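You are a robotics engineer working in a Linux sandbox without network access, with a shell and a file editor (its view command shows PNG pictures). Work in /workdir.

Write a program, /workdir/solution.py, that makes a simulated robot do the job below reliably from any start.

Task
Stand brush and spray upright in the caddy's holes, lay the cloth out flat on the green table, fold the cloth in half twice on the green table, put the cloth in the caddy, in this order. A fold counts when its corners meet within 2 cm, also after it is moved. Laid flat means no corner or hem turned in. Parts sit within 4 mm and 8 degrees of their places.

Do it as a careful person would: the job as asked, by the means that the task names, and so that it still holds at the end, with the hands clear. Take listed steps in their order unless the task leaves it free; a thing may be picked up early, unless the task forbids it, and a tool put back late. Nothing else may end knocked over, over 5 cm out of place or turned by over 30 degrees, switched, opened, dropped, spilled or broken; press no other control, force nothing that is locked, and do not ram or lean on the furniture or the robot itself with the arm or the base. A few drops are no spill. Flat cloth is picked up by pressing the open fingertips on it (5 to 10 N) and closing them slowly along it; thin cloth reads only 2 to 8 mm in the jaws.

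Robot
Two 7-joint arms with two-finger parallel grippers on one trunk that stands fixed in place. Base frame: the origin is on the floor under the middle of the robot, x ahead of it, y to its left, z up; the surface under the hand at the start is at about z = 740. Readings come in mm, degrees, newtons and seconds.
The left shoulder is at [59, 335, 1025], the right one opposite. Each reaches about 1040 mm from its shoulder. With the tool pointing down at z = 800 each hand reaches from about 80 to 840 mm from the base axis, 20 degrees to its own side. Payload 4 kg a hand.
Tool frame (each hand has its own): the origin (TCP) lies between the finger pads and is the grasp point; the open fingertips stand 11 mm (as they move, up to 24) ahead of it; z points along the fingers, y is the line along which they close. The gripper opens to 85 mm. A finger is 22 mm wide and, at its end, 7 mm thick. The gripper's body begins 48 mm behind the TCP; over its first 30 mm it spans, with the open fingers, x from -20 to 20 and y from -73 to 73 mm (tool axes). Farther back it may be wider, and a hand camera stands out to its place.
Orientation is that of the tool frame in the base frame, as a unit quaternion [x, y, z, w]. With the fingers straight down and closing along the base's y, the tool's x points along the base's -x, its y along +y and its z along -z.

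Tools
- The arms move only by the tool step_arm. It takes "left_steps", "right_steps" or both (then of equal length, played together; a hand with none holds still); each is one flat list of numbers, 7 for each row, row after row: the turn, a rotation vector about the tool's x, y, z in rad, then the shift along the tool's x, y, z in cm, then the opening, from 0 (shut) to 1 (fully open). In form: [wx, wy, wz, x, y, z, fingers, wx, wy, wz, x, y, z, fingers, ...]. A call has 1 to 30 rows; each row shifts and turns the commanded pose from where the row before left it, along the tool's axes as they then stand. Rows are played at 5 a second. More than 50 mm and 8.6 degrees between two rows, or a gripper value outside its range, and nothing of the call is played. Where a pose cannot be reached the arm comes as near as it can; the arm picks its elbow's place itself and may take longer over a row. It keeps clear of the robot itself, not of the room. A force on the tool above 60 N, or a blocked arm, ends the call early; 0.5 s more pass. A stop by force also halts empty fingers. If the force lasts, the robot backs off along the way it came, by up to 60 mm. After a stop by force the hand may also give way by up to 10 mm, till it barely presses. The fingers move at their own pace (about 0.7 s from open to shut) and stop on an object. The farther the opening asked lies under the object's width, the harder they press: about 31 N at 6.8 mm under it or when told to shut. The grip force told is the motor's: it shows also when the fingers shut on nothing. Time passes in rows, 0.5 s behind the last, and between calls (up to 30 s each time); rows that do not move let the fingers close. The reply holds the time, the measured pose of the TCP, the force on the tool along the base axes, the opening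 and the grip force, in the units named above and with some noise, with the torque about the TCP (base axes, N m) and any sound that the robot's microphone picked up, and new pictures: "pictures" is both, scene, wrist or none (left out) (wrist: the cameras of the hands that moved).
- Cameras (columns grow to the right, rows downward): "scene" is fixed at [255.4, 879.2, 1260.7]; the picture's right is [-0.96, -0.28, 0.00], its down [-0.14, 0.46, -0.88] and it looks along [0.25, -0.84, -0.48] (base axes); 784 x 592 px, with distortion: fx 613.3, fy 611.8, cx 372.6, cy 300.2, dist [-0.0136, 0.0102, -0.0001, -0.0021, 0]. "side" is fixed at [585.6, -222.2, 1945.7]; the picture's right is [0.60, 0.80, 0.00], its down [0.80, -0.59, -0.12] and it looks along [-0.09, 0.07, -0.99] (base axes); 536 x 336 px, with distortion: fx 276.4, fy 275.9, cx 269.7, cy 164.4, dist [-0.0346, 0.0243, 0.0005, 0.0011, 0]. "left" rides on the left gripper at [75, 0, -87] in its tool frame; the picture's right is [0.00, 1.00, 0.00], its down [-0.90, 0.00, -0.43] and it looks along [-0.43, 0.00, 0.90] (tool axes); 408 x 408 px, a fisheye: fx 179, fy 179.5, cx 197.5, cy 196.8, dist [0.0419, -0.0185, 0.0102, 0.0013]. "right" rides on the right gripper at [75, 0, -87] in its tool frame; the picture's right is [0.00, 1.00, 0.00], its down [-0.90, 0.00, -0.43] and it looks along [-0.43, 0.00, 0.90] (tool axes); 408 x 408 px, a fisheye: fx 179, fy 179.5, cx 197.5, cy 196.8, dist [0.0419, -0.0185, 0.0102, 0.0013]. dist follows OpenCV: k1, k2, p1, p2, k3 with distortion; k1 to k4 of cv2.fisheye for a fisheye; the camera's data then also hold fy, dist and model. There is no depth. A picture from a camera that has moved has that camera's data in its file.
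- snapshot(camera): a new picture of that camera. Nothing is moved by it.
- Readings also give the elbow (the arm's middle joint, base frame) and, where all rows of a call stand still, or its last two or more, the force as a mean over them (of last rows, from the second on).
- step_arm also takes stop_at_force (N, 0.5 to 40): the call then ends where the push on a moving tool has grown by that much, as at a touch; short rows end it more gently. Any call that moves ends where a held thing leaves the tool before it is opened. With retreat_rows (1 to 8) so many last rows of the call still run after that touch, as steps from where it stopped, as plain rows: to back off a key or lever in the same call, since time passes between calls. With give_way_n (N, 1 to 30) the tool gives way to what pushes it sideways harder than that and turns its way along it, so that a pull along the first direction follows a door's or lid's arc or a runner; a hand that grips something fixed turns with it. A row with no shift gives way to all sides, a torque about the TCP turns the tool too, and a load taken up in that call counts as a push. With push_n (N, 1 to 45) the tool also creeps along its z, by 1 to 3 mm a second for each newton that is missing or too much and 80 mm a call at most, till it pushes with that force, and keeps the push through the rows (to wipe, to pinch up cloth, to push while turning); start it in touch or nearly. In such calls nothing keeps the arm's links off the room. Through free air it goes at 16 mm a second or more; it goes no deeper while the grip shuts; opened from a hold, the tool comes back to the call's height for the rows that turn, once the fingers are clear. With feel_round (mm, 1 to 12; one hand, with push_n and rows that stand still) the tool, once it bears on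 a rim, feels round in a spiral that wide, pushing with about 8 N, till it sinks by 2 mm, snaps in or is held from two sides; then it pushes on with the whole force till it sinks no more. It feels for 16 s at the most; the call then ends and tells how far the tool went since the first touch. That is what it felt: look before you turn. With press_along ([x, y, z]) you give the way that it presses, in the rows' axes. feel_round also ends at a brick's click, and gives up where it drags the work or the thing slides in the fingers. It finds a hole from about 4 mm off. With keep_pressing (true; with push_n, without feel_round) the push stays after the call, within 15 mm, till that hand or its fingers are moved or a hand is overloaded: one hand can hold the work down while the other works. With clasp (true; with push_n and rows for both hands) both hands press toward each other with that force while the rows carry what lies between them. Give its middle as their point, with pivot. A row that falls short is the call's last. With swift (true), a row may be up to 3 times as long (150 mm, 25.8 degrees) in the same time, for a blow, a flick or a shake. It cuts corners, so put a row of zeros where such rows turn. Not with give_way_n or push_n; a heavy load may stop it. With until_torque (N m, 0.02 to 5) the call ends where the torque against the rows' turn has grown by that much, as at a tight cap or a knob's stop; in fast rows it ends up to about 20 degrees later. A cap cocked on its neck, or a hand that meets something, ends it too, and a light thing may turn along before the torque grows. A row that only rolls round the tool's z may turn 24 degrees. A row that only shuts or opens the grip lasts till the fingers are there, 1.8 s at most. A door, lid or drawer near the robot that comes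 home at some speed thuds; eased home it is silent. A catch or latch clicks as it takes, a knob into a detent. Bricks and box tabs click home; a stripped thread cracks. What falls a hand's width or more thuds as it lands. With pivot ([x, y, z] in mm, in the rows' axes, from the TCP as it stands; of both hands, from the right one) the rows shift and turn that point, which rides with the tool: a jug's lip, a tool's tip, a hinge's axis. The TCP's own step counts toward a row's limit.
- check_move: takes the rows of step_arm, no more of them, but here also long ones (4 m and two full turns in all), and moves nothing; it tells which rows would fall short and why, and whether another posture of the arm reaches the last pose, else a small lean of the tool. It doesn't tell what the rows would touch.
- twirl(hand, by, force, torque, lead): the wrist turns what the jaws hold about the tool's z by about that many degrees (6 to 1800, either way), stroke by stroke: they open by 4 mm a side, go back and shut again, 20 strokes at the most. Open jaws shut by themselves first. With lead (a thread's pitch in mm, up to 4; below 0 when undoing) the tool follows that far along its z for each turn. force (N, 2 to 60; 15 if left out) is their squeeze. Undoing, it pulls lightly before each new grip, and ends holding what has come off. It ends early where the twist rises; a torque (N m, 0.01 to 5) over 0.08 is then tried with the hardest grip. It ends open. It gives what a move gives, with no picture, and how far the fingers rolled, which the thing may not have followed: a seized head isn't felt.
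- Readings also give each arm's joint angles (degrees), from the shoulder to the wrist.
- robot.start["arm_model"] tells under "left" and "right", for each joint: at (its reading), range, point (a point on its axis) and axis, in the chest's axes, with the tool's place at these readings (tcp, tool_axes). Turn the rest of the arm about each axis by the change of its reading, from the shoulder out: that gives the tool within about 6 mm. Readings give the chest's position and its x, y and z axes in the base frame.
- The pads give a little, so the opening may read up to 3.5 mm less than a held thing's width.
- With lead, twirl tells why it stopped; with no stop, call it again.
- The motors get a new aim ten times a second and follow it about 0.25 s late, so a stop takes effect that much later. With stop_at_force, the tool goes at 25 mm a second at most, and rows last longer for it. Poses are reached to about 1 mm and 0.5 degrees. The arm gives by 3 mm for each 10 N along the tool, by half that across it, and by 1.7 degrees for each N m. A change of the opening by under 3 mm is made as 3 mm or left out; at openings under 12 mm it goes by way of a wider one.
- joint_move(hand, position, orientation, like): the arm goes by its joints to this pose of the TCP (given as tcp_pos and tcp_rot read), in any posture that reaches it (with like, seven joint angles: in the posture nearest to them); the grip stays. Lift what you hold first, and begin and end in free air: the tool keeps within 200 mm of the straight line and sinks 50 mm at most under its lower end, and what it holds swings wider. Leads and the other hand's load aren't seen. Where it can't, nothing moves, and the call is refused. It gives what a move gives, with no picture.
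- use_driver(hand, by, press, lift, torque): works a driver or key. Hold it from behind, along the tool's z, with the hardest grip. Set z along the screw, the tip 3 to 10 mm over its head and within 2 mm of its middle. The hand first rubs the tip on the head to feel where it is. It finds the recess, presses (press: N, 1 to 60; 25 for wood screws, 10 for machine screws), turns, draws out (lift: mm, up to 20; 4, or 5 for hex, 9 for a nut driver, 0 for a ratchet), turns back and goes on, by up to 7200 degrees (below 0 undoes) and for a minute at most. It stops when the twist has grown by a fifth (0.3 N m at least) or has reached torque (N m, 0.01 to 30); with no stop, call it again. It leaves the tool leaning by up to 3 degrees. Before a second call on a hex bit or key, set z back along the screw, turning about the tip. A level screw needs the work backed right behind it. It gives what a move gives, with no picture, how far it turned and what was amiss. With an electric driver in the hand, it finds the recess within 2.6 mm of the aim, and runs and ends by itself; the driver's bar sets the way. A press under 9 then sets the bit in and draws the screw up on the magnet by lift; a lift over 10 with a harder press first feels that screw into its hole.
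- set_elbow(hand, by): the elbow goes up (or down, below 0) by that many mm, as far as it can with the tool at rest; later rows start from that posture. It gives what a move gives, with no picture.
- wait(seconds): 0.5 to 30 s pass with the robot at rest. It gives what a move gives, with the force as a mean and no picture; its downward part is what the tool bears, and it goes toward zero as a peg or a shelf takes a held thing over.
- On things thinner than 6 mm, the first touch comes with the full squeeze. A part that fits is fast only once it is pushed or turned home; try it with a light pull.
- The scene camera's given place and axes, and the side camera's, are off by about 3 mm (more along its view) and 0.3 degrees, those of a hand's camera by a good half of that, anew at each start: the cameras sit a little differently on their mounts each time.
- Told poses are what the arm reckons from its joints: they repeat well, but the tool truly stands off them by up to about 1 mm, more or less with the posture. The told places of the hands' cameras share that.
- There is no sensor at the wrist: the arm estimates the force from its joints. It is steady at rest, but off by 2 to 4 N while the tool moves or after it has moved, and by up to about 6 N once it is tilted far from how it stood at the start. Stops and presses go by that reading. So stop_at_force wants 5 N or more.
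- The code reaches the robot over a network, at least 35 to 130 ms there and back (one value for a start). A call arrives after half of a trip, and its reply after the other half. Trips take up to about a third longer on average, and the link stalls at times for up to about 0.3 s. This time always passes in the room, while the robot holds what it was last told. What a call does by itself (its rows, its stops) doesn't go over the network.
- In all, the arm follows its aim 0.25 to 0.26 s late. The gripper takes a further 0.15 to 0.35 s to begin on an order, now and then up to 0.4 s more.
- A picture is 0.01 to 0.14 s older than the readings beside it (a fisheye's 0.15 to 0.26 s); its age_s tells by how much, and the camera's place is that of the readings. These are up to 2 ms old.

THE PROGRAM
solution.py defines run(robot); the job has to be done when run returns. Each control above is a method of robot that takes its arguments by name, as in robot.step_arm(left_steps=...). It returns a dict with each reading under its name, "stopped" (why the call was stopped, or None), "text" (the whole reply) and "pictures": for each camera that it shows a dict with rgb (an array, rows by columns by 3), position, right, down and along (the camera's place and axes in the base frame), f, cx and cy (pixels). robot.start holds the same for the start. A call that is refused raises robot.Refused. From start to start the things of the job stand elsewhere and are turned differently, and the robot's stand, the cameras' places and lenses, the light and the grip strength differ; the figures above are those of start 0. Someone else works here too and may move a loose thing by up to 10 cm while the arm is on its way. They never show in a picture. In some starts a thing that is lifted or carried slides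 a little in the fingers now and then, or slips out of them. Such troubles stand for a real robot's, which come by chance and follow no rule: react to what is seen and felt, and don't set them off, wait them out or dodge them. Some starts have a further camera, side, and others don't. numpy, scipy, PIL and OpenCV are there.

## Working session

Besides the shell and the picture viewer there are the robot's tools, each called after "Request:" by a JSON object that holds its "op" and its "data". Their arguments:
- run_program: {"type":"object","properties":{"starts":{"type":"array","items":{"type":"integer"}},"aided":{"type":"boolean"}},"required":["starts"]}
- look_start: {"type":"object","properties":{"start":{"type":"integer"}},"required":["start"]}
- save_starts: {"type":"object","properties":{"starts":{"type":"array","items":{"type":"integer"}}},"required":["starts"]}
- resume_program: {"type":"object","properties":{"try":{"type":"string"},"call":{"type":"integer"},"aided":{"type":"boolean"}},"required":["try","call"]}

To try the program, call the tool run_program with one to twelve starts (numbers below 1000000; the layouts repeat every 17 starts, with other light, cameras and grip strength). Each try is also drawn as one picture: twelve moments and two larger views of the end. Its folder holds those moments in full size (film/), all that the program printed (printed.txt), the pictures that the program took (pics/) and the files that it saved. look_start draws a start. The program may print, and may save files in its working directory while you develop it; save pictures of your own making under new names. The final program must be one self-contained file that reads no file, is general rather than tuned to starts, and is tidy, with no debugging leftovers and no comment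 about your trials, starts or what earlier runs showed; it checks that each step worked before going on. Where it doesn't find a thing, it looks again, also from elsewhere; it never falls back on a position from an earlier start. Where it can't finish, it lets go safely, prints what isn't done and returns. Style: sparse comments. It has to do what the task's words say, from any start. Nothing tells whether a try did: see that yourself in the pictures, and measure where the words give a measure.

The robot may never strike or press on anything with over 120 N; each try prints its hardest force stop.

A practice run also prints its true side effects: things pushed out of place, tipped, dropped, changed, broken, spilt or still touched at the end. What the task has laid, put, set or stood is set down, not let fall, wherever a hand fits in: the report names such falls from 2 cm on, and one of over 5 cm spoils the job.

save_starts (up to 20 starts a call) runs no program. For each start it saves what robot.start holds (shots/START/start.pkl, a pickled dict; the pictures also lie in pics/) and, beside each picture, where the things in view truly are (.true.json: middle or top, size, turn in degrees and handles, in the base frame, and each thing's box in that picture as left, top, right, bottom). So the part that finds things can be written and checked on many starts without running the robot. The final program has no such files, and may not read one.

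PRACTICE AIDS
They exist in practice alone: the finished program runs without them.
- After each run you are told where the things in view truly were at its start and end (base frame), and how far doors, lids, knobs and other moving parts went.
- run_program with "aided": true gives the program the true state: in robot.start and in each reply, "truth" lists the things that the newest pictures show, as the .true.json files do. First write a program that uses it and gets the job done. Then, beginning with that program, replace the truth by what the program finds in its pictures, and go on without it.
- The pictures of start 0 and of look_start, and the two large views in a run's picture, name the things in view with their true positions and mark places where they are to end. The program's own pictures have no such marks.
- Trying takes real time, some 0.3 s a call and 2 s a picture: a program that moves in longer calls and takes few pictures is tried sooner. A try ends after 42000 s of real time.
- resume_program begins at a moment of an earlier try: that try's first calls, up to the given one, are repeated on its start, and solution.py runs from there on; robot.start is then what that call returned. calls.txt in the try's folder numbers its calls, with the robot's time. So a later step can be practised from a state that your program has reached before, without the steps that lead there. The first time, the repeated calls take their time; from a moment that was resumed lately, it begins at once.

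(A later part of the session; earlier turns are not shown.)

View /workdir/runs/048_start94/tiles.png

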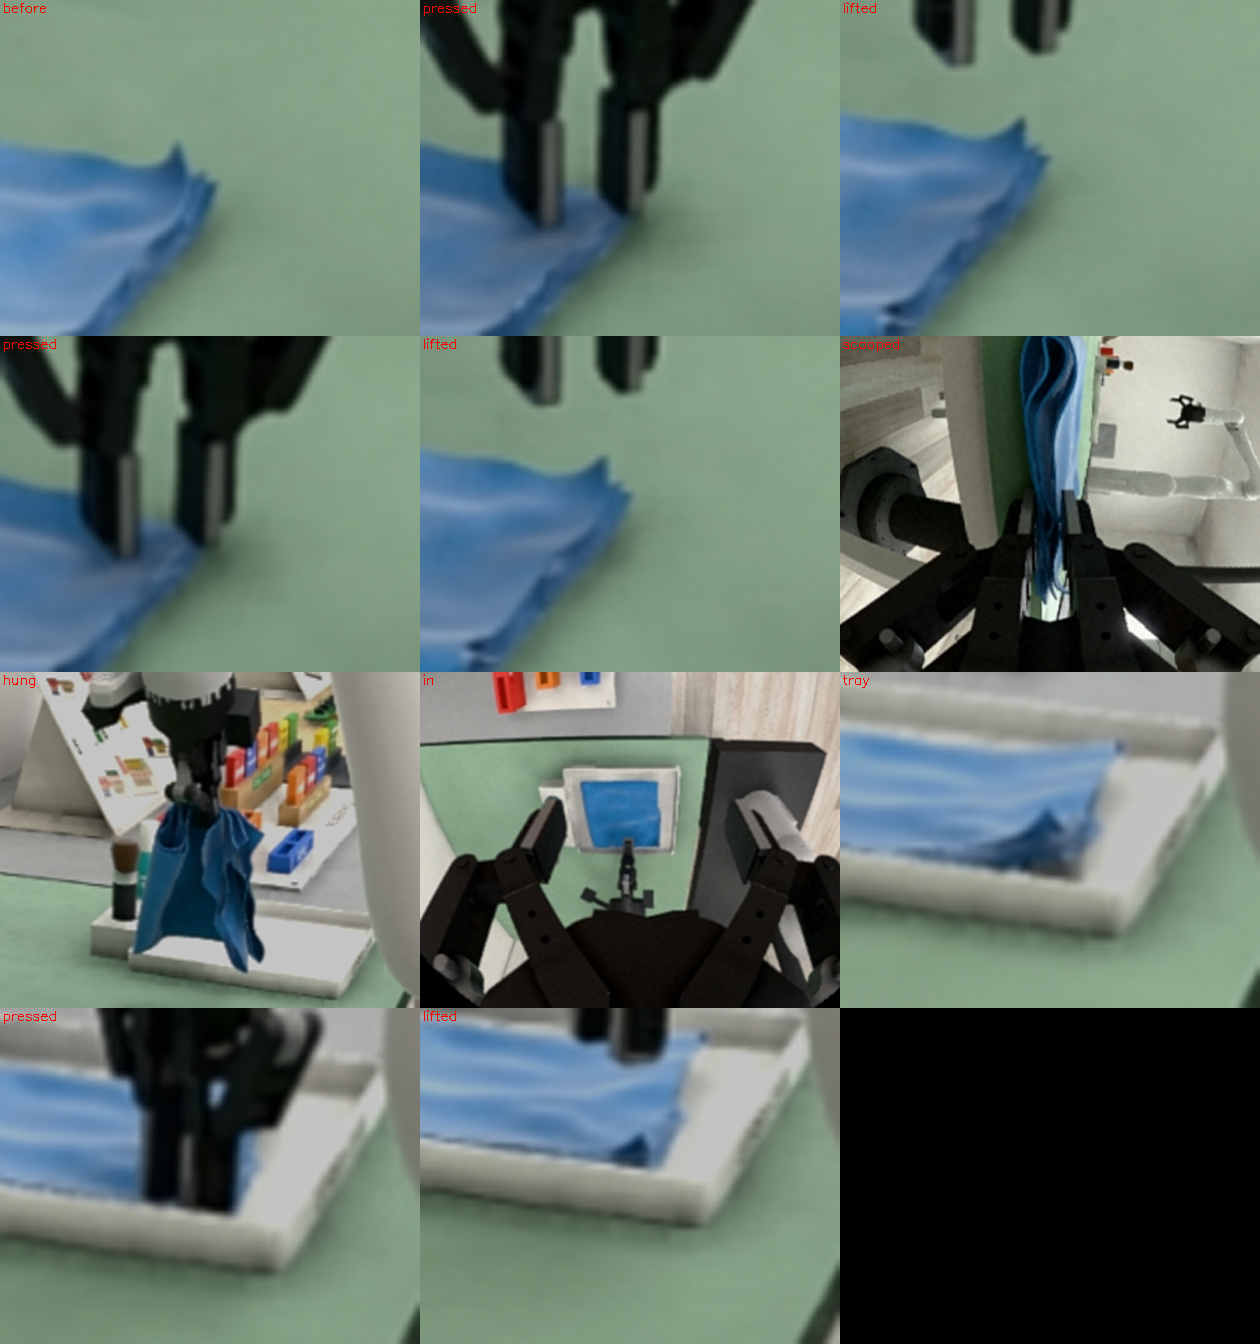

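```bash
cd /workdir; ls; ls dev; wc -l dev/{base,motion,geom,shape,see,hang,dbg,hands,items,cloth,job}.py; cat mk.sh mx.sh
```

```text
__pycache__
b2.py
b3.py
b4.py
b5.py
b6.py
b7.py
b8.py
b9.py
brief.py
crop.py
dev
mk.sh
mont.py
mx.sh
pics
runs
shots
show_truth.py
solution.py
start0
sx.sh
zoom.py
base.py
cloth.py
cloth_v1.py
dbg.py
e1.py
e2.py
e3.py
e4.py
exbase.py
exp_col.py
geom.py
hands.py
hang.py
items.py
job.py
job0.py
mock.py
mock6.py
mock7.py
motion.py
offline.py
old
see.py
shape.py
t1.py
t2.py
t3.py
t4.py
t5.py
t6.py
t7.py
x1.py
x10.py
x11.py
x12.py
x13.py
x14.py
x2.py
x3.py
x4.py
x5.py
x6.py
x7.py
x8.py
x9.py
xb.py
xc.py
xz.py
  101 dev/base.py
  100 dev/motion.py
   67 dev/geom.py
  173 dev/shape.py
  225 dev/see.py
   39 dev/hang.py
   96 dev/dbg.py
   84 dev/hands.py
  190 dev/items.py
  461 dev/cloth.py
  101 dev/job.py
 1637 total
#!/bin/sh
cd /workdir/dev; cat "$@" > ../solution.py; python3 -m py_compile ../solution.py && echo ok; date
#!/bin/sh
cd /workdir; ./mk.sh base.py motion.py geom.py shape.py see.py hang.py dbg.py hands.py items.py cloth.py job.py xz.py "$@"
```

```bash
cd /workdir/dev; cat base.py motion.py geom.py shape.py
```

```text
import math
import numpy as np
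import cv2
from scipy import ndimage
from scipy.spatial.transform import Rotation as Rot

HANDS = ("left", "right")
UP = np.array([0.0, 0.0, 1.0])
R_DOWN = np.diag([-1.0, 1.0, -1.0])
TOP = 740.0
SIDE = 315.0


def vec(*a):
    return np.array(a, float)


def unit(v):
    v = np.asarray(v, float)
    return v / (np.linalg.norm(v) + 1e-12)


def norm(v):
    return float(np.linalg.norm(v))


def rot(axis, deg):
    return Rot.from_rotvec(unit(axis) * math.radians(deg)).as_matrix()


def tints(f):
    """Lightness, and by what shares of it green exceeds red and blue."""
    s = f.sum(-1) + 30
    return s, (f[..., 1] - f[..., 0]) / s, (f[..., 1] - f[..., 2]) / s


def balanced(rgb):
    """The picture with the camera's cast taken out, so that the table always has the same green."""
    f = np.array(rgb, np.float32)
    smooth = cv2.GaussianBlur(f, (0, 0), 1.0)
    s, r, b = tints(smooth)
    table = smooth[(r + b > 0.075) & (r + b < 0.19) & (np.abs(r - b) < 0.15) & (s > 150)]
    if len(table) < 500:
        return f
    gain = vec(132, 160, 133) / np.median(table, 0)
    return np.minimum(f * gain, 255 * gain.min()).astype(np.float32)


class Cam:
    def __init__(self, pic):
        self.rgb = balanced(pic["rgb"])
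        self.p = np.array(pic["position"], float)
        u, _, vt = np.linalg.svd(np.array([pic["right"], pic["down"], pic["along"]], float))
        self.R = u @ vt
        self.f = np.array([pic["f"], pic.get("fy", pic["f"])], float)
        self.c = np.array([pic["cx"], pic["cy"]], float)
        self.fish = pic.get("model") == "fisheye"
        self.k = np.zeros(5)
        k = np.ravel(pic.get("dist", []))
        self.k[:len(k)] = k
        self.h, self.w = self.rgb.shape[:2]

    def _bend(self, t):
        k, s = self.k, t * t
        return t * (1 + s * (k[0] + s * (k[1] + s * (k[2] + s * k[3]))))

    def _warp(self, xy):
        k = self.k
        x, y = xy[..., 0], xy[..., 1]
        s = np.minimum(x * x + y * y, 3.0)
        g = 1 + s * (k[0] + s * (k[1] + s * k[4]))
        return np.stack([x * g + 2 * k[2] * x * y + k[3] * (s + 2 * x * x),
                         y * g + k[2] * (s + 2 * y * y) + 2 * k[3] * x * y], -1)

    def project(self, P):
        q = (np.asarray(P, float) - self.p) @ self.R.T
        if self.fish:
            r = np.hypot(q[..., 0], q[..., 1]) + 1e-9
            xy = q[..., :2] * (self._bend(np.minimum(np.arctan2(r, q[..., 2]), 1.6)) / r)[..., None]
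        else:
            xy = self._warp(q[..., :2] / np.maximum(q[..., 2:], 1e-3))
        return xy * self.f + self.c

    def rays(self, uv):
        xy = (np.asarray(uv, float) - self.c) / self.f
        if self.fish:
            r = np.hypot(xy[..., 0], xy[..., 1]) + 1e-9
            grid = np.linspace(0, 1.7, 600)
            t = np.interp(r, self._bend(grid), grid)
            q = np.concatenate([xy * (np.sin(t) / r)[..., None], np.cos(t)[..., None]], -1)
        else:
            g = xy.copy()
            for _ in range(6):
                g += xy - self._warp(g)
            q = np.concatenate([g, np.ones_like(g[..., :1])], -1)
            q /= np.linalg.norm(q, axis=-1, keepdims=True)
        return q @ self.R

    def on_plane(self, uv, z):
        d = self.rays(uv)
        return self.p + d * ((z - self.p[2]) / np.minimum(d[..., 2], -1e-3))[..., None]


SHOULDER = {"left": vec(59, 335), "right": vec(59, -335)}
OUT = {"left": 1, "right": -1}
INWARD = {"left": 270, "right": 90}
REST = {"rows": 2}


def pose_rot(a):
    lean = Rot.from_rotvec(np.radians([a[2], a[1], 0.0])).as_matrix()
    return rot(UP, a[0]) @ R_DOWN @ lean


def pose_angles(R, near):
    z = R.T @ -UP
    s = math.hypot(z[0], z[1])
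    t = math.degrees(math.atan2(s, z[2])) / max(s, 1e-9)
    pitch, roll = -z[0] * t, z[1] * t
    flat = R @ pose_rot((0, pitch, roll)).T
    yaw = math.degrees(math.atan2(flat[1, 0], flat[0, 0]))
    return vec(near + (yaw - near + 180) % 360 - 180, pitch, roll)


def to(p=None, a=None, w=None):
    return {"p": p, "a": a, "w": w}


class Arms:
    def __init__(self, robot):
        self.robot = robot
        self.p, self.R, self.a, self.w = {}, {}, {h: vec(0, 0, 0) for h in HANDS}, {}
        self.read(robot.start)
        for h in HANDS:
            self.w[h] = min(85.0, self.width(h))
            az = self.azimuth(h, self.p[h])
            j7 = self.last[h + "_joint angles"][6] * (1 if h == "left" else -1)
            self.a[h] = pose_angles(self.R[h], az + 180 - j7)

    @staticmethod
    def azimuth(h, p):
        d = p[:2] - SHOULDER[h]
        return math.degrees(math.atan2(d[1], d[0]))

    def read(self, r):
        self.last = r
        for h in HANDS:
            self.p[h] = vec(*r[h + "_tcp_pos"])
            self.R[h] = Rot.from_quat(r[h + "_tcp_rot"]).as_matrix()
            self.a[h] = pose_angles(self.R[h], self.a[h][0])
        return r

    def width(self, h):
        return self.last[h + "_width"]

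    def force(self, h):
        return vec(*self.last[h + "_force"])

    def look(self, name):
        return Cam(self.robot.snapshot(camera=name)["pictures"][name])

    def move(self, *legs, speed=230.0, **opts):
        """Each leg is a dict of hand -> to(...), with optional 'rows' or 'speed'."""
        hands = [h for h in HANDS if any(h in leg for leg in legs)]
        at = {h: (self.p[h], self.a[h], self.w[h]) for h in hands}
        path = {h: [] for h in hands}
        for leg in legs:
            goal, n = {}, leg.get("rows", 1)
            for h in hands:
                t = leg.get(h, to())
                p = at[h][0] if t["p"] is None else np.array(t["p"], float)
                a = at[h][1] if t["a"] is None else np.pad(np.ravel(t["a"]).astype(float), (0, 3))[:3]
                goal[h] = (p, a, at[h][2] if t["w"] is None else t["w"])
                n = max(n, math.ceil(norm(p - at[h][0]) / min(47.0, leg.get("speed", speed) / 5)),
                        math.ceil((norm(a[1:] - at[h][1][1:]) ** 2 * 1.2 + (a[0] - at[h][1][0]) ** 2) ** 0.5 / 7.6))
            for h in hands:
                for i in range(1, n + 1):
                    path[h].append(tuple(u + (v - u) * i / n for u, v in zip(at[h], goal[h])))
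            at = goal
        total = len(path[hands[0]])
        size = math.ceil(total / math.ceil(total / 30))
        prev = {h: (self.p[h], self.R[h]) for h in hands}
        for k in range(0, total, size):
            steps = {}
            for h in hands:
                p0, R0 = prev[h]
                rows = []
                for p, a, w in path[h][k:k + size]:
                    R = pose_rot(a)
                    turn, shift = Rot.from_matrix(R0.T @ R).as_rotvec(), R0.T @ (p - p0) / 10
                    rows += [*turn, *shift, min(1.0, max(0.0, w / 85))]
                    p0, R0 = p, R
                prev[h] = (p0, R0)
                steps[h + "_steps"] = [round(float(x), 5) for x in rows]
            r = self.robot.step_arm(**steps, **opts)
            for h in hands:
                _, self.a[h], self.w[h] = path[h][min(total, k + size) - 1]
            self.read(r)
            if r["stopped"]:
                break
        return r


TIP = 24.0


def P(xy, z):
    return vec(xy[0], xy[1], z)


def heading(d):
    return math.degrees(math.atan2(d[1], d[0]))


def toward(deg):
    return vec(math.cos(math.radians(deg)), math.sin(math.radians(deg)))


def wrap(deg):
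    return (deg + 180) % 360 - 180


def perp(d):
    return vec(-d[1], d[0])


def other(h):
    return "right" if h == "left" else "left"


def leaned(yaw, lean):
    """Angles of a tool whose fingers point along the horizontal vector lean, by its length in degrees."""
    t = pose_rot((yaw, 0, 0)).T @ P(lean, 0)
    return vec(yaw, t[0], -t[1])


def in_reach(h, tip, a):
    z = pose_rot(a)[:, 2]
    d = tip - (310 + TIP) * z - P(SHOULDER[h], 1025)
    L = norm(d)
    if not 265 < L < 715:
        return False
    rise = math.asin(d[2] / L) - math.acos((L * L + 314 ** 2 - 421 ** 2) / (2 * L * 314))
    return P(unit(d[:2]) * math.cos(rise), math.sin(rise)) @ z > math.cos(math.radians(110))


def tip_to(h, tip, yaw, w=None, lean=(0, 0)):
    """Fingertips to a point; the tool leans outward or inward as far as the reach asks for."""
    out = unit(tip[:2] - SHOULDER[h])
    ways = (leaned(yaw, vec(*lean) + out * deg) for deg in sorted(range(-24, 64, 3), key=abs))
    a = next((a for a in ways if in_reach(h, tip, a)), leaned(yaw, vec(*lean)))
    return to(tip - TIP * pose_rot(a)[:, 2], a, w)


def yaw_margin(h, xy, yaw):
    return 180 - abs(yaw - Arms.azimuth(h, xy) - 180)


def pick_yaw(h, xy, yaw, step=180, then=None, now=None, shun=()):
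    """Of the equivalent yaws, one that keeps the camera off the shunned places and the wrist off its ends,
    also after a later (place, turn)."""
    def worth(y):
        m = yaw_margin(h, xy, y)
        if then is not None:
            m = min(m, yaw_margin(h, then[0], y + then[1]))
        blocked = any(norm(xy[:2] - toward(y) * 75 - p) < 60 for p in shun)
        return min(m, 30) - (0 if now is None else abs(y - now) / 20) + m / 100 - 25 * blocked
    return max((yaw % step + step * k for k in range(-360 // step, 720 // step)), key=worth)


def plan_grid(box, z, res):
    X, Y = np.meshgrid(np.arange(box[0], box[1], res), np.arange(box[2], box[3], res), indexing="ij")
    return np.stack([X, Y, np.full(X.shape, z)], -1)


def plan_view(cam, box, z, res=1.0):
    uv = cam.project(plan_grid(box, z, res)).astype(np.float32)
    return cv2.remap(cam.rgb, uv[..., 0], uv[..., 1], cv2.INTER_LINEAR)


def blueness(f):
    s = f.sum(-1) + 30
    return np.minimum((f[..., 2] - f[..., 1]) / s, (f[..., 2] - f[..., 0]) / s - 0.04)


def disc(r):
    return cv2.getStructuringElement(cv2.MORPH_ELLIPSE, (2 * r + 1, 2 * r + 1))


def fit_line(q):
    m = q.mean(0)
    d = np.linalg.eigh(np.cov((q - m).T))[1][:, 1]
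    return m, d * (1 if d @ (q[-1] - q[0]) >= 0 else -1)


def cross_lines(a, b):
    return a[0] + a[1] * np.linalg.solve(np.array([a[1], -b[1]]).T, b[0] - a[0])[0]


class Corner:
    def __init__(self, c, seen, i):
        n = len(c)
        self.i, self.sides, self.runs, lines = i, [], [], []
        for sg in (1, -1):
            q = c[(i + sg * np.arange(5, min(310, n // 2))) % n]
            k = 12
            while k + 4 <= len(q):
                m, d = fit_line(q[:k + 4])
                if np.abs((q[:k + 4] - m) @ perp(d)).max() > 1.3 + k / 60:
                    break
                k += 4
            lines.append(fit_line(q[:min(k, 45)]))
            self.sides.append(lines[-1][1])
            self.runs.append(k + 5)
        self.angle = math.degrees(math.acos(np.clip(self.sides[0] @ self.sides[1], -1, 1)))
        self.tip, self.blunt = c[i], 8.0
        if 25 < self.angle < 150:
            x = cross_lines(*lines)
            self.blunt = float(np.linalg.norm(c[(i + np.arange(-8, 9)) % n] - x, axis=1).min())
            if self.blunt < 7:
                self.tip = x
        self.inward = unit(perp(self.sides[0]) - perp(self.sides[1]) + self.sides[0] + self.sides[1])
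        self.seen = bool(seen[(i + np.arange(-25, 26)) % n].all())
        self.worth = (math.exp(-((self.angle - 89) / 16) ** 2) * min(1, min(self.runs) / 55) ** 1.5
                      * (0.7 + 0.3 * min(1, max(self.runs) / 80)) / (1 + (self.blunt / 5.5) ** 4) * self.seen)


class Shape:
    """The cloth's outline on the table's plane, with its corners."""

    def __init__(self, cam, box, z):
        self.origin = vec(box[0], box[2])
        self.image = cv2.GaussianBlur(plan_view(cam, box, z), (0, 0), 1.0)
        blue = blueness(self.image) > 0.048
        mask = cv2.morphologyEx(blue.astype(np.uint8), cv2.MORPH_CLOSE, disc(1))
        found = cv2.findContours(mask, cv2.RETR_EXTERNAL, cv2.CHAIN_APPROX_NONE)[0]
        best = max(found, key=cv2.contourArea, default=None)
        self.area = 0.0 if best is None else cv2.contourArea(best)
        self.corners, self.whole = [], False
        if self.area < 600:
            self.area = 0.0
            return
        self.mask = cv2.drawContours(np.zeros_like(mask), [best], -1, 1, -1)
        c = best[:, 0, ::-1].astype(float)
        if np.sum(c[:, 0] * np.roll(c[:, 1], -1) - c[:, 1] * np.roll(c[:, 0], -1)) < 0:
            c = c[::-1]
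        c = sum(np.roll(c, k, 0) for k in (-1, 0, 1)) / 3
        c = np.r_[c, c[:1]]
        s = np.r_[0, np.cumsum(np.linalg.norm(np.diff(c, axis=0), axis=1))]
        c = np.stack([np.interp(np.arange(0, s[-1]), s, c[:, k]) for k in (0, 1)], -1)
        light = self.image.sum(-1)
        hidden = (light < 0.3 * np.median(light[light > 90])) & (cv2.dilate(self.mask, disc(2)) == 0)
        hidden[[0, -1]] = hidden[:, [0, -1]] = True
        hidden = cv2.dilate(hidden.astype(np.uint8), disc(9))
        seen = hidden[tuple(np.round(c).astype(int).T)] == 0
        self.whole = bool(seen.all())
        self.c = c = c + self.origin
        self.centre = np.argwhere(self.mask).mean(0) + self.origin
        a, b = np.roll(c, -12, 0) - c, np.roll(c, 12, 0) - c
        inner = np.degrees(np.arctan2(a[:, 0] * b[:, 1] - a[:, 1] * b[:, 0], (a * b).sum(1))) % 360
        least = np.min([np.roll(inner, k) for k in range(-9, 10)], 0)
        self.corners = [Corner(c, seen, i) for i in np.flatnonzero((inner == least) & (inner < 145))]

    def covers(self, pts):
        k = np.round(np.asarray(pts) - self.origin).astype(int).reshape(-1, 2)
        inside = ((k >= 0) & (k < self.mask.shape)).all(1)
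        return np.where(inside, self.mask[tuple(np.clip(k, 0, np.array(self.mask.shape) - 1).T)], 0)

    def footing(self, xy, yaw, width):
        """The smaller share of a fingertip that would stand on cloth."""
        d = toward(yaw)
        along = np.arange(-10, 11, 2.0)[:, None] * d
        return min(self.covers(xy + along + perp(d) * s * (width / 2 + 3.5)).mean() for s in (1, -1))

    def rim(self, xy, inward):
        """Where a line through a point near the outline enters the cloth."""
        line = xy + np.arange(-20, 25, 0.5)[:, None] * inward
        return line[np.argmax(self.covers(line))]

    def beyond(self, earlier, around):
        """The area near a place that lies outside an earlier outline."""
        if not self.area:
            return math.inf
        outside = np.argwhere(self.mask > cv2.dilate(earlier.mask, disc(11))) + self.origin
        return int((np.linalg.norm(outside - around, axis=1) < 190).sum())

    def box(self):
        """The corners of the smallest box round it, counterclockwise."""
        box = cv2.boxPoints(cv2.minAreaRect(self.c.astype(np.float32))).astype(float)
        return box[np.argsort([heading(p - box.mean(0)) for p in box])]

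    def side(self, facing):
        """The two corners, counterclockwise, of the box's side that faces a way."""
        box = self.box()
        k = np.argmax([perp(unit(box[k - 1] - box[k])) @ toward(facing) for k in range(4)])
        return box[k - 1], box[k]

    def middle_lines(self):
        corners = self.quad()[0]
        middles = (corners + np.roll(corners, 1, 0)) / 2
        return [(middles[k], middles[k - 2]) for k in range(4)]

    def diagonals(self):
        """The ways out to the box's corners."""
        box = self.box()
        return [unit(unit(box[k] - box[k - 1]) + unit(box[k] - box[k - 3])) for k in range(4)]

    def quad(self):
        """The four outermost corners, counterclockwise, and how far the outline strays from their sides."""
        pts = []
        for out in self.diagonals():
            p = self.c[np.argmax(self.c @ out)]
            near = self.c[np.linalg.norm(self.c - p, axis=1) < 22]
            boxed = sum(d * (near @ d).max() for d in (unit(out + perp(out)), unit(out - perp(out))))
            pts.append(next((q.tip for q in self.corners if norm(q.tip - p) < 8 and q.angle < 108 and q.blunt < 7), boxed))
        pts = np.array(pts)
        poly = pts.astype(np.float32)
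        stray = max(abs(cv2.pointPolygonTest(poly, (float(x), float(y)), True)) for x, y in self.c[::3])
        return pts, stray

    def blunt_corners(self):
        """For each corner: the middle of its outermost part, the way out, and the length missing from a square tip."""
        found = []
        for out in self.diagonals():
            depth = self.c @ out
            across = self.c[depth > depth.max() - 12] @ perp(out)
            found.append((out * depth.max() + perp(out) * (across.max() + across.min()) / 2, out, np.ptp(across) / 2 - 14))
        return found

    def chords(self):
        """From rim to rim along the hems and through the middle: the end, the way out, the start. Each comes both ways."""
        corners, found = self.quad()[0], []
        for k in (0, 1):
            a, b, c, d = np.roll(corners, k, 0)
            for t in (0.06, 0.5, 0.94):
                p, q = a + (d - a) * t, b + (c - b) * t
                line = p + np.arange(-40, norm(q - p) + 40)[:, None] * unit(q - p)
                line = line[self.covers(line) > 0]
                if len(line) > 1:
                    found += [(line[-1], unit(q - p), line[0]), (line[0], unit(p - q), line[-1])]
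        return found
```

```bash
cd /workdir/dev; cat see.py hang.py dbg.py
```

```text
# ---------------------------------------------------------------- seeing the solid things

def ramp(x, lo, hi):
    return np.clip((x - lo) / (hi - lo), 0, 1)


def climb(worth, x, steps, rounds):
    """Coordinate search with steps that halve."""
    x, best = np.array(x, float), worth(x)
    for k in range(rounds):
        for _ in range(6):
            start = best
            for move in np.r_[np.diag(steps), -np.diag(steps)] / 2 ** k:
                value = worth(x + move)
                if value > best:
                    x, best = x + move, value
            if best == start:
                break
    return x, best


class Sight:
    """A picture sorted into colours."""

    def __init__(self, cam, gripping=False):
        self.cam = cam
        f = cv2.GaussianBlur(cam.rgb, (0, 0), 0.7)
        s, r, b = tints(f)
        self.green = ramp(r, 0.02, 0.045) * ramp(b, 0, 0.025) * ramp(f[..., 0], 40, 85)
        self.white = ramp(r, 0.045, 0.025) * ramp(np.abs(r) + np.abs(b), 0.1, 0.06) * ramp(f[..., 0], 90, 130)
        teal = ramp(r, 0.08, 0.18) * ramp(r * s, 25, 45) * ramp(b, -0.05, -0.02) * ramp(b, 0.11, 0.08)
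        black = ramp(f[..., 1], 105, 55) * ramp(r * s, 45, 30) * ramp(b * s, -15, -5)
        brown = ramp(r, 0, -0.04) * ramp(r, -0.2, -0.15) * ramp(b, 0.01, 0.03) * ramp(s, 420, 360)
        self.gain = {"white": self.white - self.green, "teal": teal - self.green - 0.3 * self.white,
                     "black": black - self.green - self.white, "brown": brown - self.green - self.white}
        self.bare = ramp(blueness(f), 0.06, 0.03)
        if cam.fish and not gripping:
            u, v = ((np.arange(n) - c) / cam.f[0] for n, c in zip((cam.w, cam.h), cam.c))
            fingers = ((v[:, None] > 0.09) & (np.abs(u) > 0.29)) | (v[:, None] > 0.5)
            for gain in self.gain.values():
                gain[fingers & (gain > 0)] = 0

    def plan(self, layer, box, z, res):
        uv = self.cam.project(plan_grid(box, z, res)).astype(np.float32)
        return cv2.remap(layer, uv[..., 0], uv[..., 1], cv2.INTER_LINEAR)

    def spots(self, colour, z):
        """Where the patches of a colour would lie at a height, the largest first."""
        _, _, stats, centres = cv2.connectedComponentsWithStats((self.gain[colour] > 0.5).astype(np.uint8))
        order = [k for k in np.argsort(-stats[:, 4]) if k and stats[k, 4] > 8]
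        return self.cam.on_plane(centres[order], z)[:, :2]

    def match(self, solids, fine=4):
        """The number of pixels that bear out these convex solids, and the number that they cover where no cloth is."""
        solids = sorted(solids, key=lambda s: -norm(s[0].mean(0) - self.cam.p))
        shapes = [self.cam.project(pts) for pts, _ in solids]
        lo = np.clip(np.concatenate(shapes).min(0), 0, (self.cam.w, self.cam.h)).astype(int)
        hi = np.clip(np.concatenate(shapes).max(0) + 2, 0, (self.cam.w, self.cam.h)).astype(int)
        if (hi <= lo).any():
            return 0.0, 0.0
        drawn = np.zeros((hi - lo)[::-1] * fine, np.uint8)
        for k, uv in enumerate(shapes, 1):
            corners = np.round(((uv - lo + 0.5) * fine - 0.5) * 16).astype(np.int32)
            cv2.fillConvexPoly(drawn, cv2.convexHull(corners), k, shift=4)
        good = whole = 0.0
        for k, (_, colour) in enumerate(solids, 1):
            if colour:
                cover = cv2.resize((drawn == k).astype(np.uint8) * 255, tuple(map(int, hi - lo)), interpolation=cv2.INTER_AREA) / 255
                good += float((cover * self.gain[colour][lo[1]:hi[1], lo[0]:hi[0]]).sum())
                whole += float((cover * self.bare[lo[1]:hi[1], lo[0]:hi[0]]).sum())
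        return good, whole


def borne_out(sights, solids):
    return sum(s.match(solids)[0] for s in sights)


def share_seen(sights, solids):
    return max(good / (whole + 1.0) for good, whole in (s.match(solids) for s in sights))


def find_table(sights):
    """Near, far, right and left edge of the green top."""
    box, res = (100, 1150, -750, 750), 4
    green = np.max([s.plan(s.green, box, TOP, res) for s in sights], 0) > 0.6
    green = cv2.morphologyEx(green.astype(np.uint8), cv2.MORPH_OPEN, disc(2))
    n, labels, stats, _ = cv2.connectedComponentsWithStats(green)
    if n < 2 or stats[1:, 4].max() * res ** 2 < 2 * SIDE ** 2:
        return None
    green = labels == 1 + np.argmax(stats[1:, 4])
    xs, ys = (np.flatnonzero(n > 0.3 * n.max()) * res for n in (green.sum(1), green.sum(0)))
    return box[0] + int(xs[0]), box[0] + int(xs[-1]), box[2] + int(ys[0]), box[2] + int(ys[-1])


def left_edge(cam, near, rim=4.5):
    """Where the top ends near a place on its left edge; the green shows a rim's width beyond that."""
    box, res = (near[0] - 70, near[0] + 70, near[1] - 16, near[1] + 24), 0.5
    across = plan_view(cam, box, TOP, res).mean(0)
    across -= across[-12:].mean(0)
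    green = across[:12].mean(0)
    return box[2] + res * np.clip(across @ green / (green @ green), 0, 1).sum() - rim


class Caddy:
    """A square tray with a block on one side, in which are the two holes."""
    HALF, WALL, FLOOR, BLOCK, REACH, APART = 107.5, 22.0, 4.0, 34.0, 132.5, 40.0

    def __init__(self, x, y, yaw):
        self.centre, self.yaw = vec(x, y), yaw

    def at(self, ahead, left):
        d = toward(self.yaw)
        return self.centre + d * ahead + perp(d) * left

    def hole(self, side):
        return self.at(self.REACH, side * self.APART)

    def room(self, xy):
        """How far a place lies outside the tray; below 0 within it."""
        d = toward(self.yaw)
        return max(abs((xy - self.centre) @ d), abs((xy - self.centre) @ perp(d))) - self.HALF

    def solids(self):
        boxes = ((-self.HALF, self.HALF, self.HALF, self.WALL), (self.HALF, self.HALF + 50, 75, self.BLOCK))
        return [(np.array([P(self.at(a, b), TOP + z) for a in np.linspace(a0, a1, 4) for b in np.linspace(-w, w, 4) for z in (0, top)]),
                 "white") for a0, a1, w, top in boxes]

    def refit(self, sight):
        x, _ = climb(lambda x: sight.match(Caddy(*x).solids(), 2)[0], (*self.centre, self.yaw), (6, 6, 3), 4)
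        return Caddy(*x)

    @staticmethod
    def find(sight, box):
        white = ndimage.binary_fill_holes(sight.plan(sight.white, box, TOP + 20, 3) > 0.5)
        white = cv2.morphologyEx(white.astype(np.uint8), cv2.MORPH_OPEN, disc(6))
        guesses = []
        for c in cv2.findContours(white, cv2.RETR_EXTERNAL, cv2.CHAIN_APPROX_SIMPLE)[0]:
            if cv2.contourArea(c) * 9 > 15000:
                xy, _, yaw = cv2.minAreaRect((c[:, 0, ::-1] * 3 + vec(box[0], box[2])).astype(np.float32))
                guesses += [Caddy(*(xy - 25 * toward(a)), wrap(a)).refit(sight) for a in yaw + 90 * np.arange(4)]
        best = max(guesses, key=lambda c: share_seen([sight], c.solids()), default=None)
        return best if best and share_seen([sight], best.solids()) > 0.7 else None


def find_hole(cam, near, radii):
    """Middle, radius and clearness of the round dark hole near a place on the caddy's block."""
    res, span = 0.5, max(radii) + 11
    box = (near[0] - span, near[0] + span, near[1] - span, near[1] + span)
    light = cv2.GaussianBlur(np.log(plan_view(cam, box, TOP + Caddy.BLOCK, res).sum(-1) + 30), (0, 0), 1.0)
    best = None
    for radius in radii:
        n = int(radius / res) + 5
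        out = np.hypot(*np.mgrid[-n:n + 1, -n:n + 1]) * res - radius
        inner, outer = np.exp(-(out + 1) ** 2), np.exp(-(out - 1) ** 2)
        edge = cv2.matchTemplate(light, (outer / outer.sum() - inner / inner.sum()).astype(np.float32), cv2.TM_CCORR)
        edge = cv2.resize(edge, None, fx=5, fy=5, interpolation=cv2.INTER_CUBIC)
        k = np.array(np.unravel_index(edge.argmax(), edge.shape))
        if best is None or edge.max() > best[2]:
            best = (near - span + ((k - 2) / 5 + n) * res, radius, float(edge.max()))
    return best


class Item:
    """A round thing, as sections (from, radius, to, radius, colour) along its axis."""

    def __init__(self, name, bore, grip, heel, mark, sections):
        self.name, self.bore, self.grip, self.heel, self.mark, self.sections = name, bore, grip, heel, mark, sections
        self.radius, self.length = sections[0][1], sections[-1][2]

    def solids(self, foot, axis=UP, sunk=0):
        u = unit(np.cross(axis, vec(0.3, 0.5, 0.4)))
        turn = np.linspace(0, 2 * math.pi, 20, endpoint=False)[:, None]
        ring = np.cos(turn) * u + np.sin(turn) * np.cross(axis, u)
        return [(np.r_[foot + axis * max(a, sunk) + ring * ra, foot + axis * b + ring * rb], colour)
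                for a, ra, b, rb, colour in self.sections]

    def pose(self, x):
        """Foot and axis: (x, y) stands for upright, (x, y, heading) for lying with its middle there."""
        if len(x) == 2:
            return P(x, TOP), UP
        axis = P(toward(x[2]), 0)
        return P(x, TOP + self.radius) - axis * self.length / 2, axis

    def refit(self, sights, x):
        return climb(lambda x: borne_out(sights, self.solids(*self.pose(x))), x, (4, 4, 10)[:len(x)], 5)

    def foot_seen(self, cam, guess):
        """Where the foot is, from the edge of the lower end against a lighter ground."""
        red = cv2.GaussianBlur(cam.rgb[..., 0].copy(), (0, 0), 0.6)
        spread = math.acos(self.radius / norm((cam.p - guess)[:2]))
        turn = math.radians(heading(cam.p - guess)) + spread * np.r_[np.linspace(-1, 1, 25), [-1, 1] * 5]
        out = np.stack([np.cos(turn), np.sin(turn), 0 * turn], -1)
        rim = out * self.radius + np.r_[np.full(25, self.heel), np.linspace(5, 28, 10)][:, None] * UP

        def edge(xy):
            uv = cam.project(P(xy, guess[2]) + np.array([rim + out, rim - out]))
            outside, inside = ndimage.map_coordinates(red, [uv[..., 1], uv[..., 0]], order=1)
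            return (outside - inside).mean()
        start = max((guess[:2] + (x, y) for x in range(-9, 10) for y in range(-9, 10)), key=edge)
        return P(climb(edge, start, (0.5, 0.5), 3)[0], guess[2])

    def slip_seen(self, sight, foot, hinge):
        """How far a held thing has slid down, and tilted about the fingers' line, from where its foot should be."""
        def share(x):
            axis = rot(hinge, x[1]) @ UP
            return share_seen([sight], self.solids(foot + UP * self.grip - axis * (self.grip + x[0]), axis))
        return climb(share, (0, 0), (6, 4), 4)

    def find(self, sights, within):
        colour, height = self.mark
        upright = [xy for s in sights for xy in [p for p in s.spots(colour, TOP + height) if within(p)][:3]]
        lying = [(*(xy - toward(a) * (height - self.length / 2)), a) for s in sights
                 for xy in [p for p in s.spots(colour, TOP + self.radius) if within(p)][:3] for a in range(0, 360, 20)]
        fits = [self.refit(sights, max(guesses, key=lambda x: borne_out(sights, self.solids(*self.pose(x)))))
                for guesses in (upright, lying) if guesses]
        x = max((fit for fit in fits if within(fit[0][:2])), key=lambda fit: fit[1], default=[None])[0]
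        return x if x is not None and share_seen(sights, self.solids(*self.pose(x))) > 0.45 else None


BRUSH = Item("brush", bore=13.0, grip=80.0, heel=0.0, mark=("brown", 103),
             sections=[(0, 12, 70, 12, "black"), (70, 12, 82, 12, None), (82, 11, 105, 16, "brown"), (105, 16, 115, 9, "brown")])
SPRAY = Item("spray", bore=17.0, grip=67.0, heel=4.0, mark=("teal", 42),
             sections=[(0, 17, 76, 17, "teal"), (76, 17, 83, 11, "teal"), (83, 11, 112, 11, "white")])


def hanging_tips(cam, top):
    """The lowest tips of the cloth that hangs from top, on the upright plane through top that faces the camera."""
    side = perp(unit((top - cam.p)[:2]))
    S, Z = np.meshgrid(np.arange(-140.0, 140), np.arange(top[2] - 40, TOP - 40, -1))
    pts = np.concatenate([top[:2] + S[..., None] * side, Z[..., None]], -1)
    uv = cam.project(pts).astype(np.float32)
    f = cv2.GaussianBlur(cv2.remap(cam.rgb, uv[..., 0], uv[..., 1], cv2.INTER_LINEAR), (0, 0), 1.2)
    r, g, b = np.moveaxis(f, -1, 0)
    blue = (blueness(f) > 0.055) & (g - r > 0.4 * (b - r)) & (b > 45)
    labels, n = ndimage.label(cv2.morphologyEx(blue.astype(np.uint8), cv2.MORPH_OPEN, disc(1)))
    sizes = np.bincount(labels.ravel())[1:]
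    if not n or sizes.max() < 500:
        return []
    mask = labels == 1 + np.argmax(sizes)
    pale = ((b - r) / (r + g + b + 30) > 0.06) & (b > g) & (b > 70)
    mask = ndimage.binary_dilation(mask, np.array([[0, 0, 0], [0, 1, 0], [1, 1, 1]]), 45, pale)
    depth = np.where(mask.any(0), len(mask) - 1 - np.argmax(mask[::-1], 0), -1)
    tips = {}
    for c in np.argsort(-depth, kind="stable"):
        near = np.arange(max(0, c - 20), min(len(depth), c + 21))
        if depth[c] >= max(depth[near].max(), depth.max() - 45) and all(abs(c - k) > 20 for k in tips):
            tips[c] = pts[depth[c], int(near[depth[near] >= depth[c] - 3].mean())]
    SHOW.append((f, mask, [(c, depth[c]) for c in tips]))  #D
    return list(tips.values())


def lowest_tip(views, top):
    """The lowest tip that two views, each a camera's place and the tips it sees, agree on."""
    (p, ps), (q, qs) = views
    found = []
    for u in (tip - p for tip in ps):
        for v in (tip - q for tip in qs):
            s, t = np.linalg.lstsq(np.array([u[:2], -v[:2]]).T, (q - p)[:2], rcond=None)[0]
            tip, higher = sorted((p + s * u, q + t * v), key=lambda x: x[2])
            if higher[2] - tip[2] < 45 and norm((tip - top)[:2]) < 130 and tip[2] > TOP + 60:
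                found.append((higher[2] + 0.5 * (higher[2] - tip[2]) + 0.1 * norm((tip - top)[:2]), tip))
    return min(found, key=lambda x: x[0], default=[0, None])[1]


import time as _time, pickle as _pickle, os as _os
_LOG = open("log.txt", "a")
_N = [0]
SHOW = []
_T0 = _time.time()
try:
    K = int(_os.getcwd().split("start")[-1].split("_")[0])
except ValueError:
    K = 0
np.set_printoptions(precision=1, suppress=True, linewidth=200)


def log(*a):
    print(*[("%.2f" % x if isinstance(x, float) else x) for x in a], file=_LOG, flush=True)


def T(rb, name):
    return rb.things.get(name) or {"top": [0, 0, 0], "centre": [0, 0, 0], "tilt": None}


def true_item(rb, item):
    t = T(rb, "dusting brush" if item.name == "brush" else "screen spray")
    return t["centre"], t["tilt"]


class Spy:
    def __init__(self, robot):
        self._r, self.start, self.Refused = robot, robot.start, robot.Refused
        self.n, self.t, self.things = 0, 0, {}
        self.learn(robot.start)

    def learn(self, r):
        for t in (r.get("truth") or []):
            if "centre" in t or t["name"] != "caddy":
                self.things[t["name"]] = t
        self.cloth = self.things.get("cloth")

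    def __getattr__(self, name):
        f = getattr(self._r, name)

        def call(**k):
            r = f(**k)
            self.n += 1
            self.t = r.get("time", self.t)
            if name == "snapshot":
                self.learn(r)
            elif name != "check_move":
                extra = [l for l in r["text"].split("\n") if not l.startswith(("left_", "right_", "chest", "time")) and "joints allow" not in l]
                hs = [h for h in HANDS if h + "_steps" in k or k.get("hand") == h]
                log(f"  #{self.n} t={self.t}", {a: b for a, b in k.items() if not a.endswith("steps")} or "",
                    *[f"| {h[0]} {r[h+'_tcp_pos']} F{r[h+'_force']} w{r[h+'_width']} g{r[h+'_grasp_force']} j{[round(j) for j in r[h+'_joint angles']]}" for h in hs], *[e[:220] for e in extra])
            return r
        return call


def peek(job, tag, cam="scene"):
    job.robot.snapshot(camera=cam)
    t = job.robot.cloth
    if t:
        log("   peek", tag, job.robot.n, [[round(x, 1) for x in c] for c in t["own_corners"]], "top", t["top_z"], "tip", job.tip("right"))


def note(job, tag, s=None, marks=(), lines=()):
    rb = job.robot
    t = rb.cloth
    _N[0] += 1
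    log(f"== {_N[0]:02d} {tag} call={rb.n} t={rb.t} real={_time.time()-_T0:.0f}", "" if not t else f"true {[[round(x) for x in c] for c in t['own_corners']]} top {t['top_z']} open {t['lies_open']}")
    if SHOW:
        ims = []
        for f, m, tips in SHOW:
            im = np.ascontiguousarray(np.clip(f, 0, 255).astype(np.uint8)[..., ::-1])
            cv2.drawContours(im, cv2.findContours(m.astype(np.uint8), cv2.RETR_EXTERNAL, cv2.CHAIN_APPROX_NONE)[0], -1, (0, 255, 255), 1)
            for c in tips:
                cv2.circle(im, (int(c[0]), int(c[1])), 5, (0, 0, 255), 1)
            ims.append(im)
        cv2.imwrite(f"{_N[0]:02d}_{tag}.png", np.hstack(ims))
        SHOW.clear()
    if s is not None:
        im = np.ascontiguousarray(np.clip(s.image * 1.2, 0, 255).astype(np.uint8)[..., ::-1])
        px = lambda p: tuple(int(round(x)) for x in (np.array(p[:2]) - s.origin)[::-1])
        if s.area:
            for q in s.corners:
                cv2.circle(im, px(q.tip), 4, (0, 0, 255) if q.worth > 0.5 else (0, 200, 255) if q.worth > 0.15 else (128, 128, 128), 1)
            log("     area %.3f whole %s" % (s.area / 9e4, s.whole), *[f"[{q.tip} a{q.angle:.0f} r{q.runs} b{q.blunt:.1f} w{q.worth:.2f}]" for q in s.corners if q.worth > 0.1])
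        for c in (t["own_corners"] if t else []):
            cv2.drawMarker(im, px(c), (255, 255, 255), cv2.MARKER_CROSS, 7)
        for a, b, c in lines:
            cv2.circle(im, px(a), 6, (255, 0, 255), 2)
            cv2.arrowedLine(im, px(b), px(c), (255, 0, 255), 2)
        for g, y in marks:
            d = toward(y[0])
            for sg in (1, -1):
                cv2.line(im, px(g + perp(d) * sg * 17 - d * 11), px(g + perp(d) * sg * 17 + d * 11), (255, 0, 255), 3)
        cv2.imwrite(f"{_N[0]:02d}_{tag}.png", im[::-1, ::-1])
```

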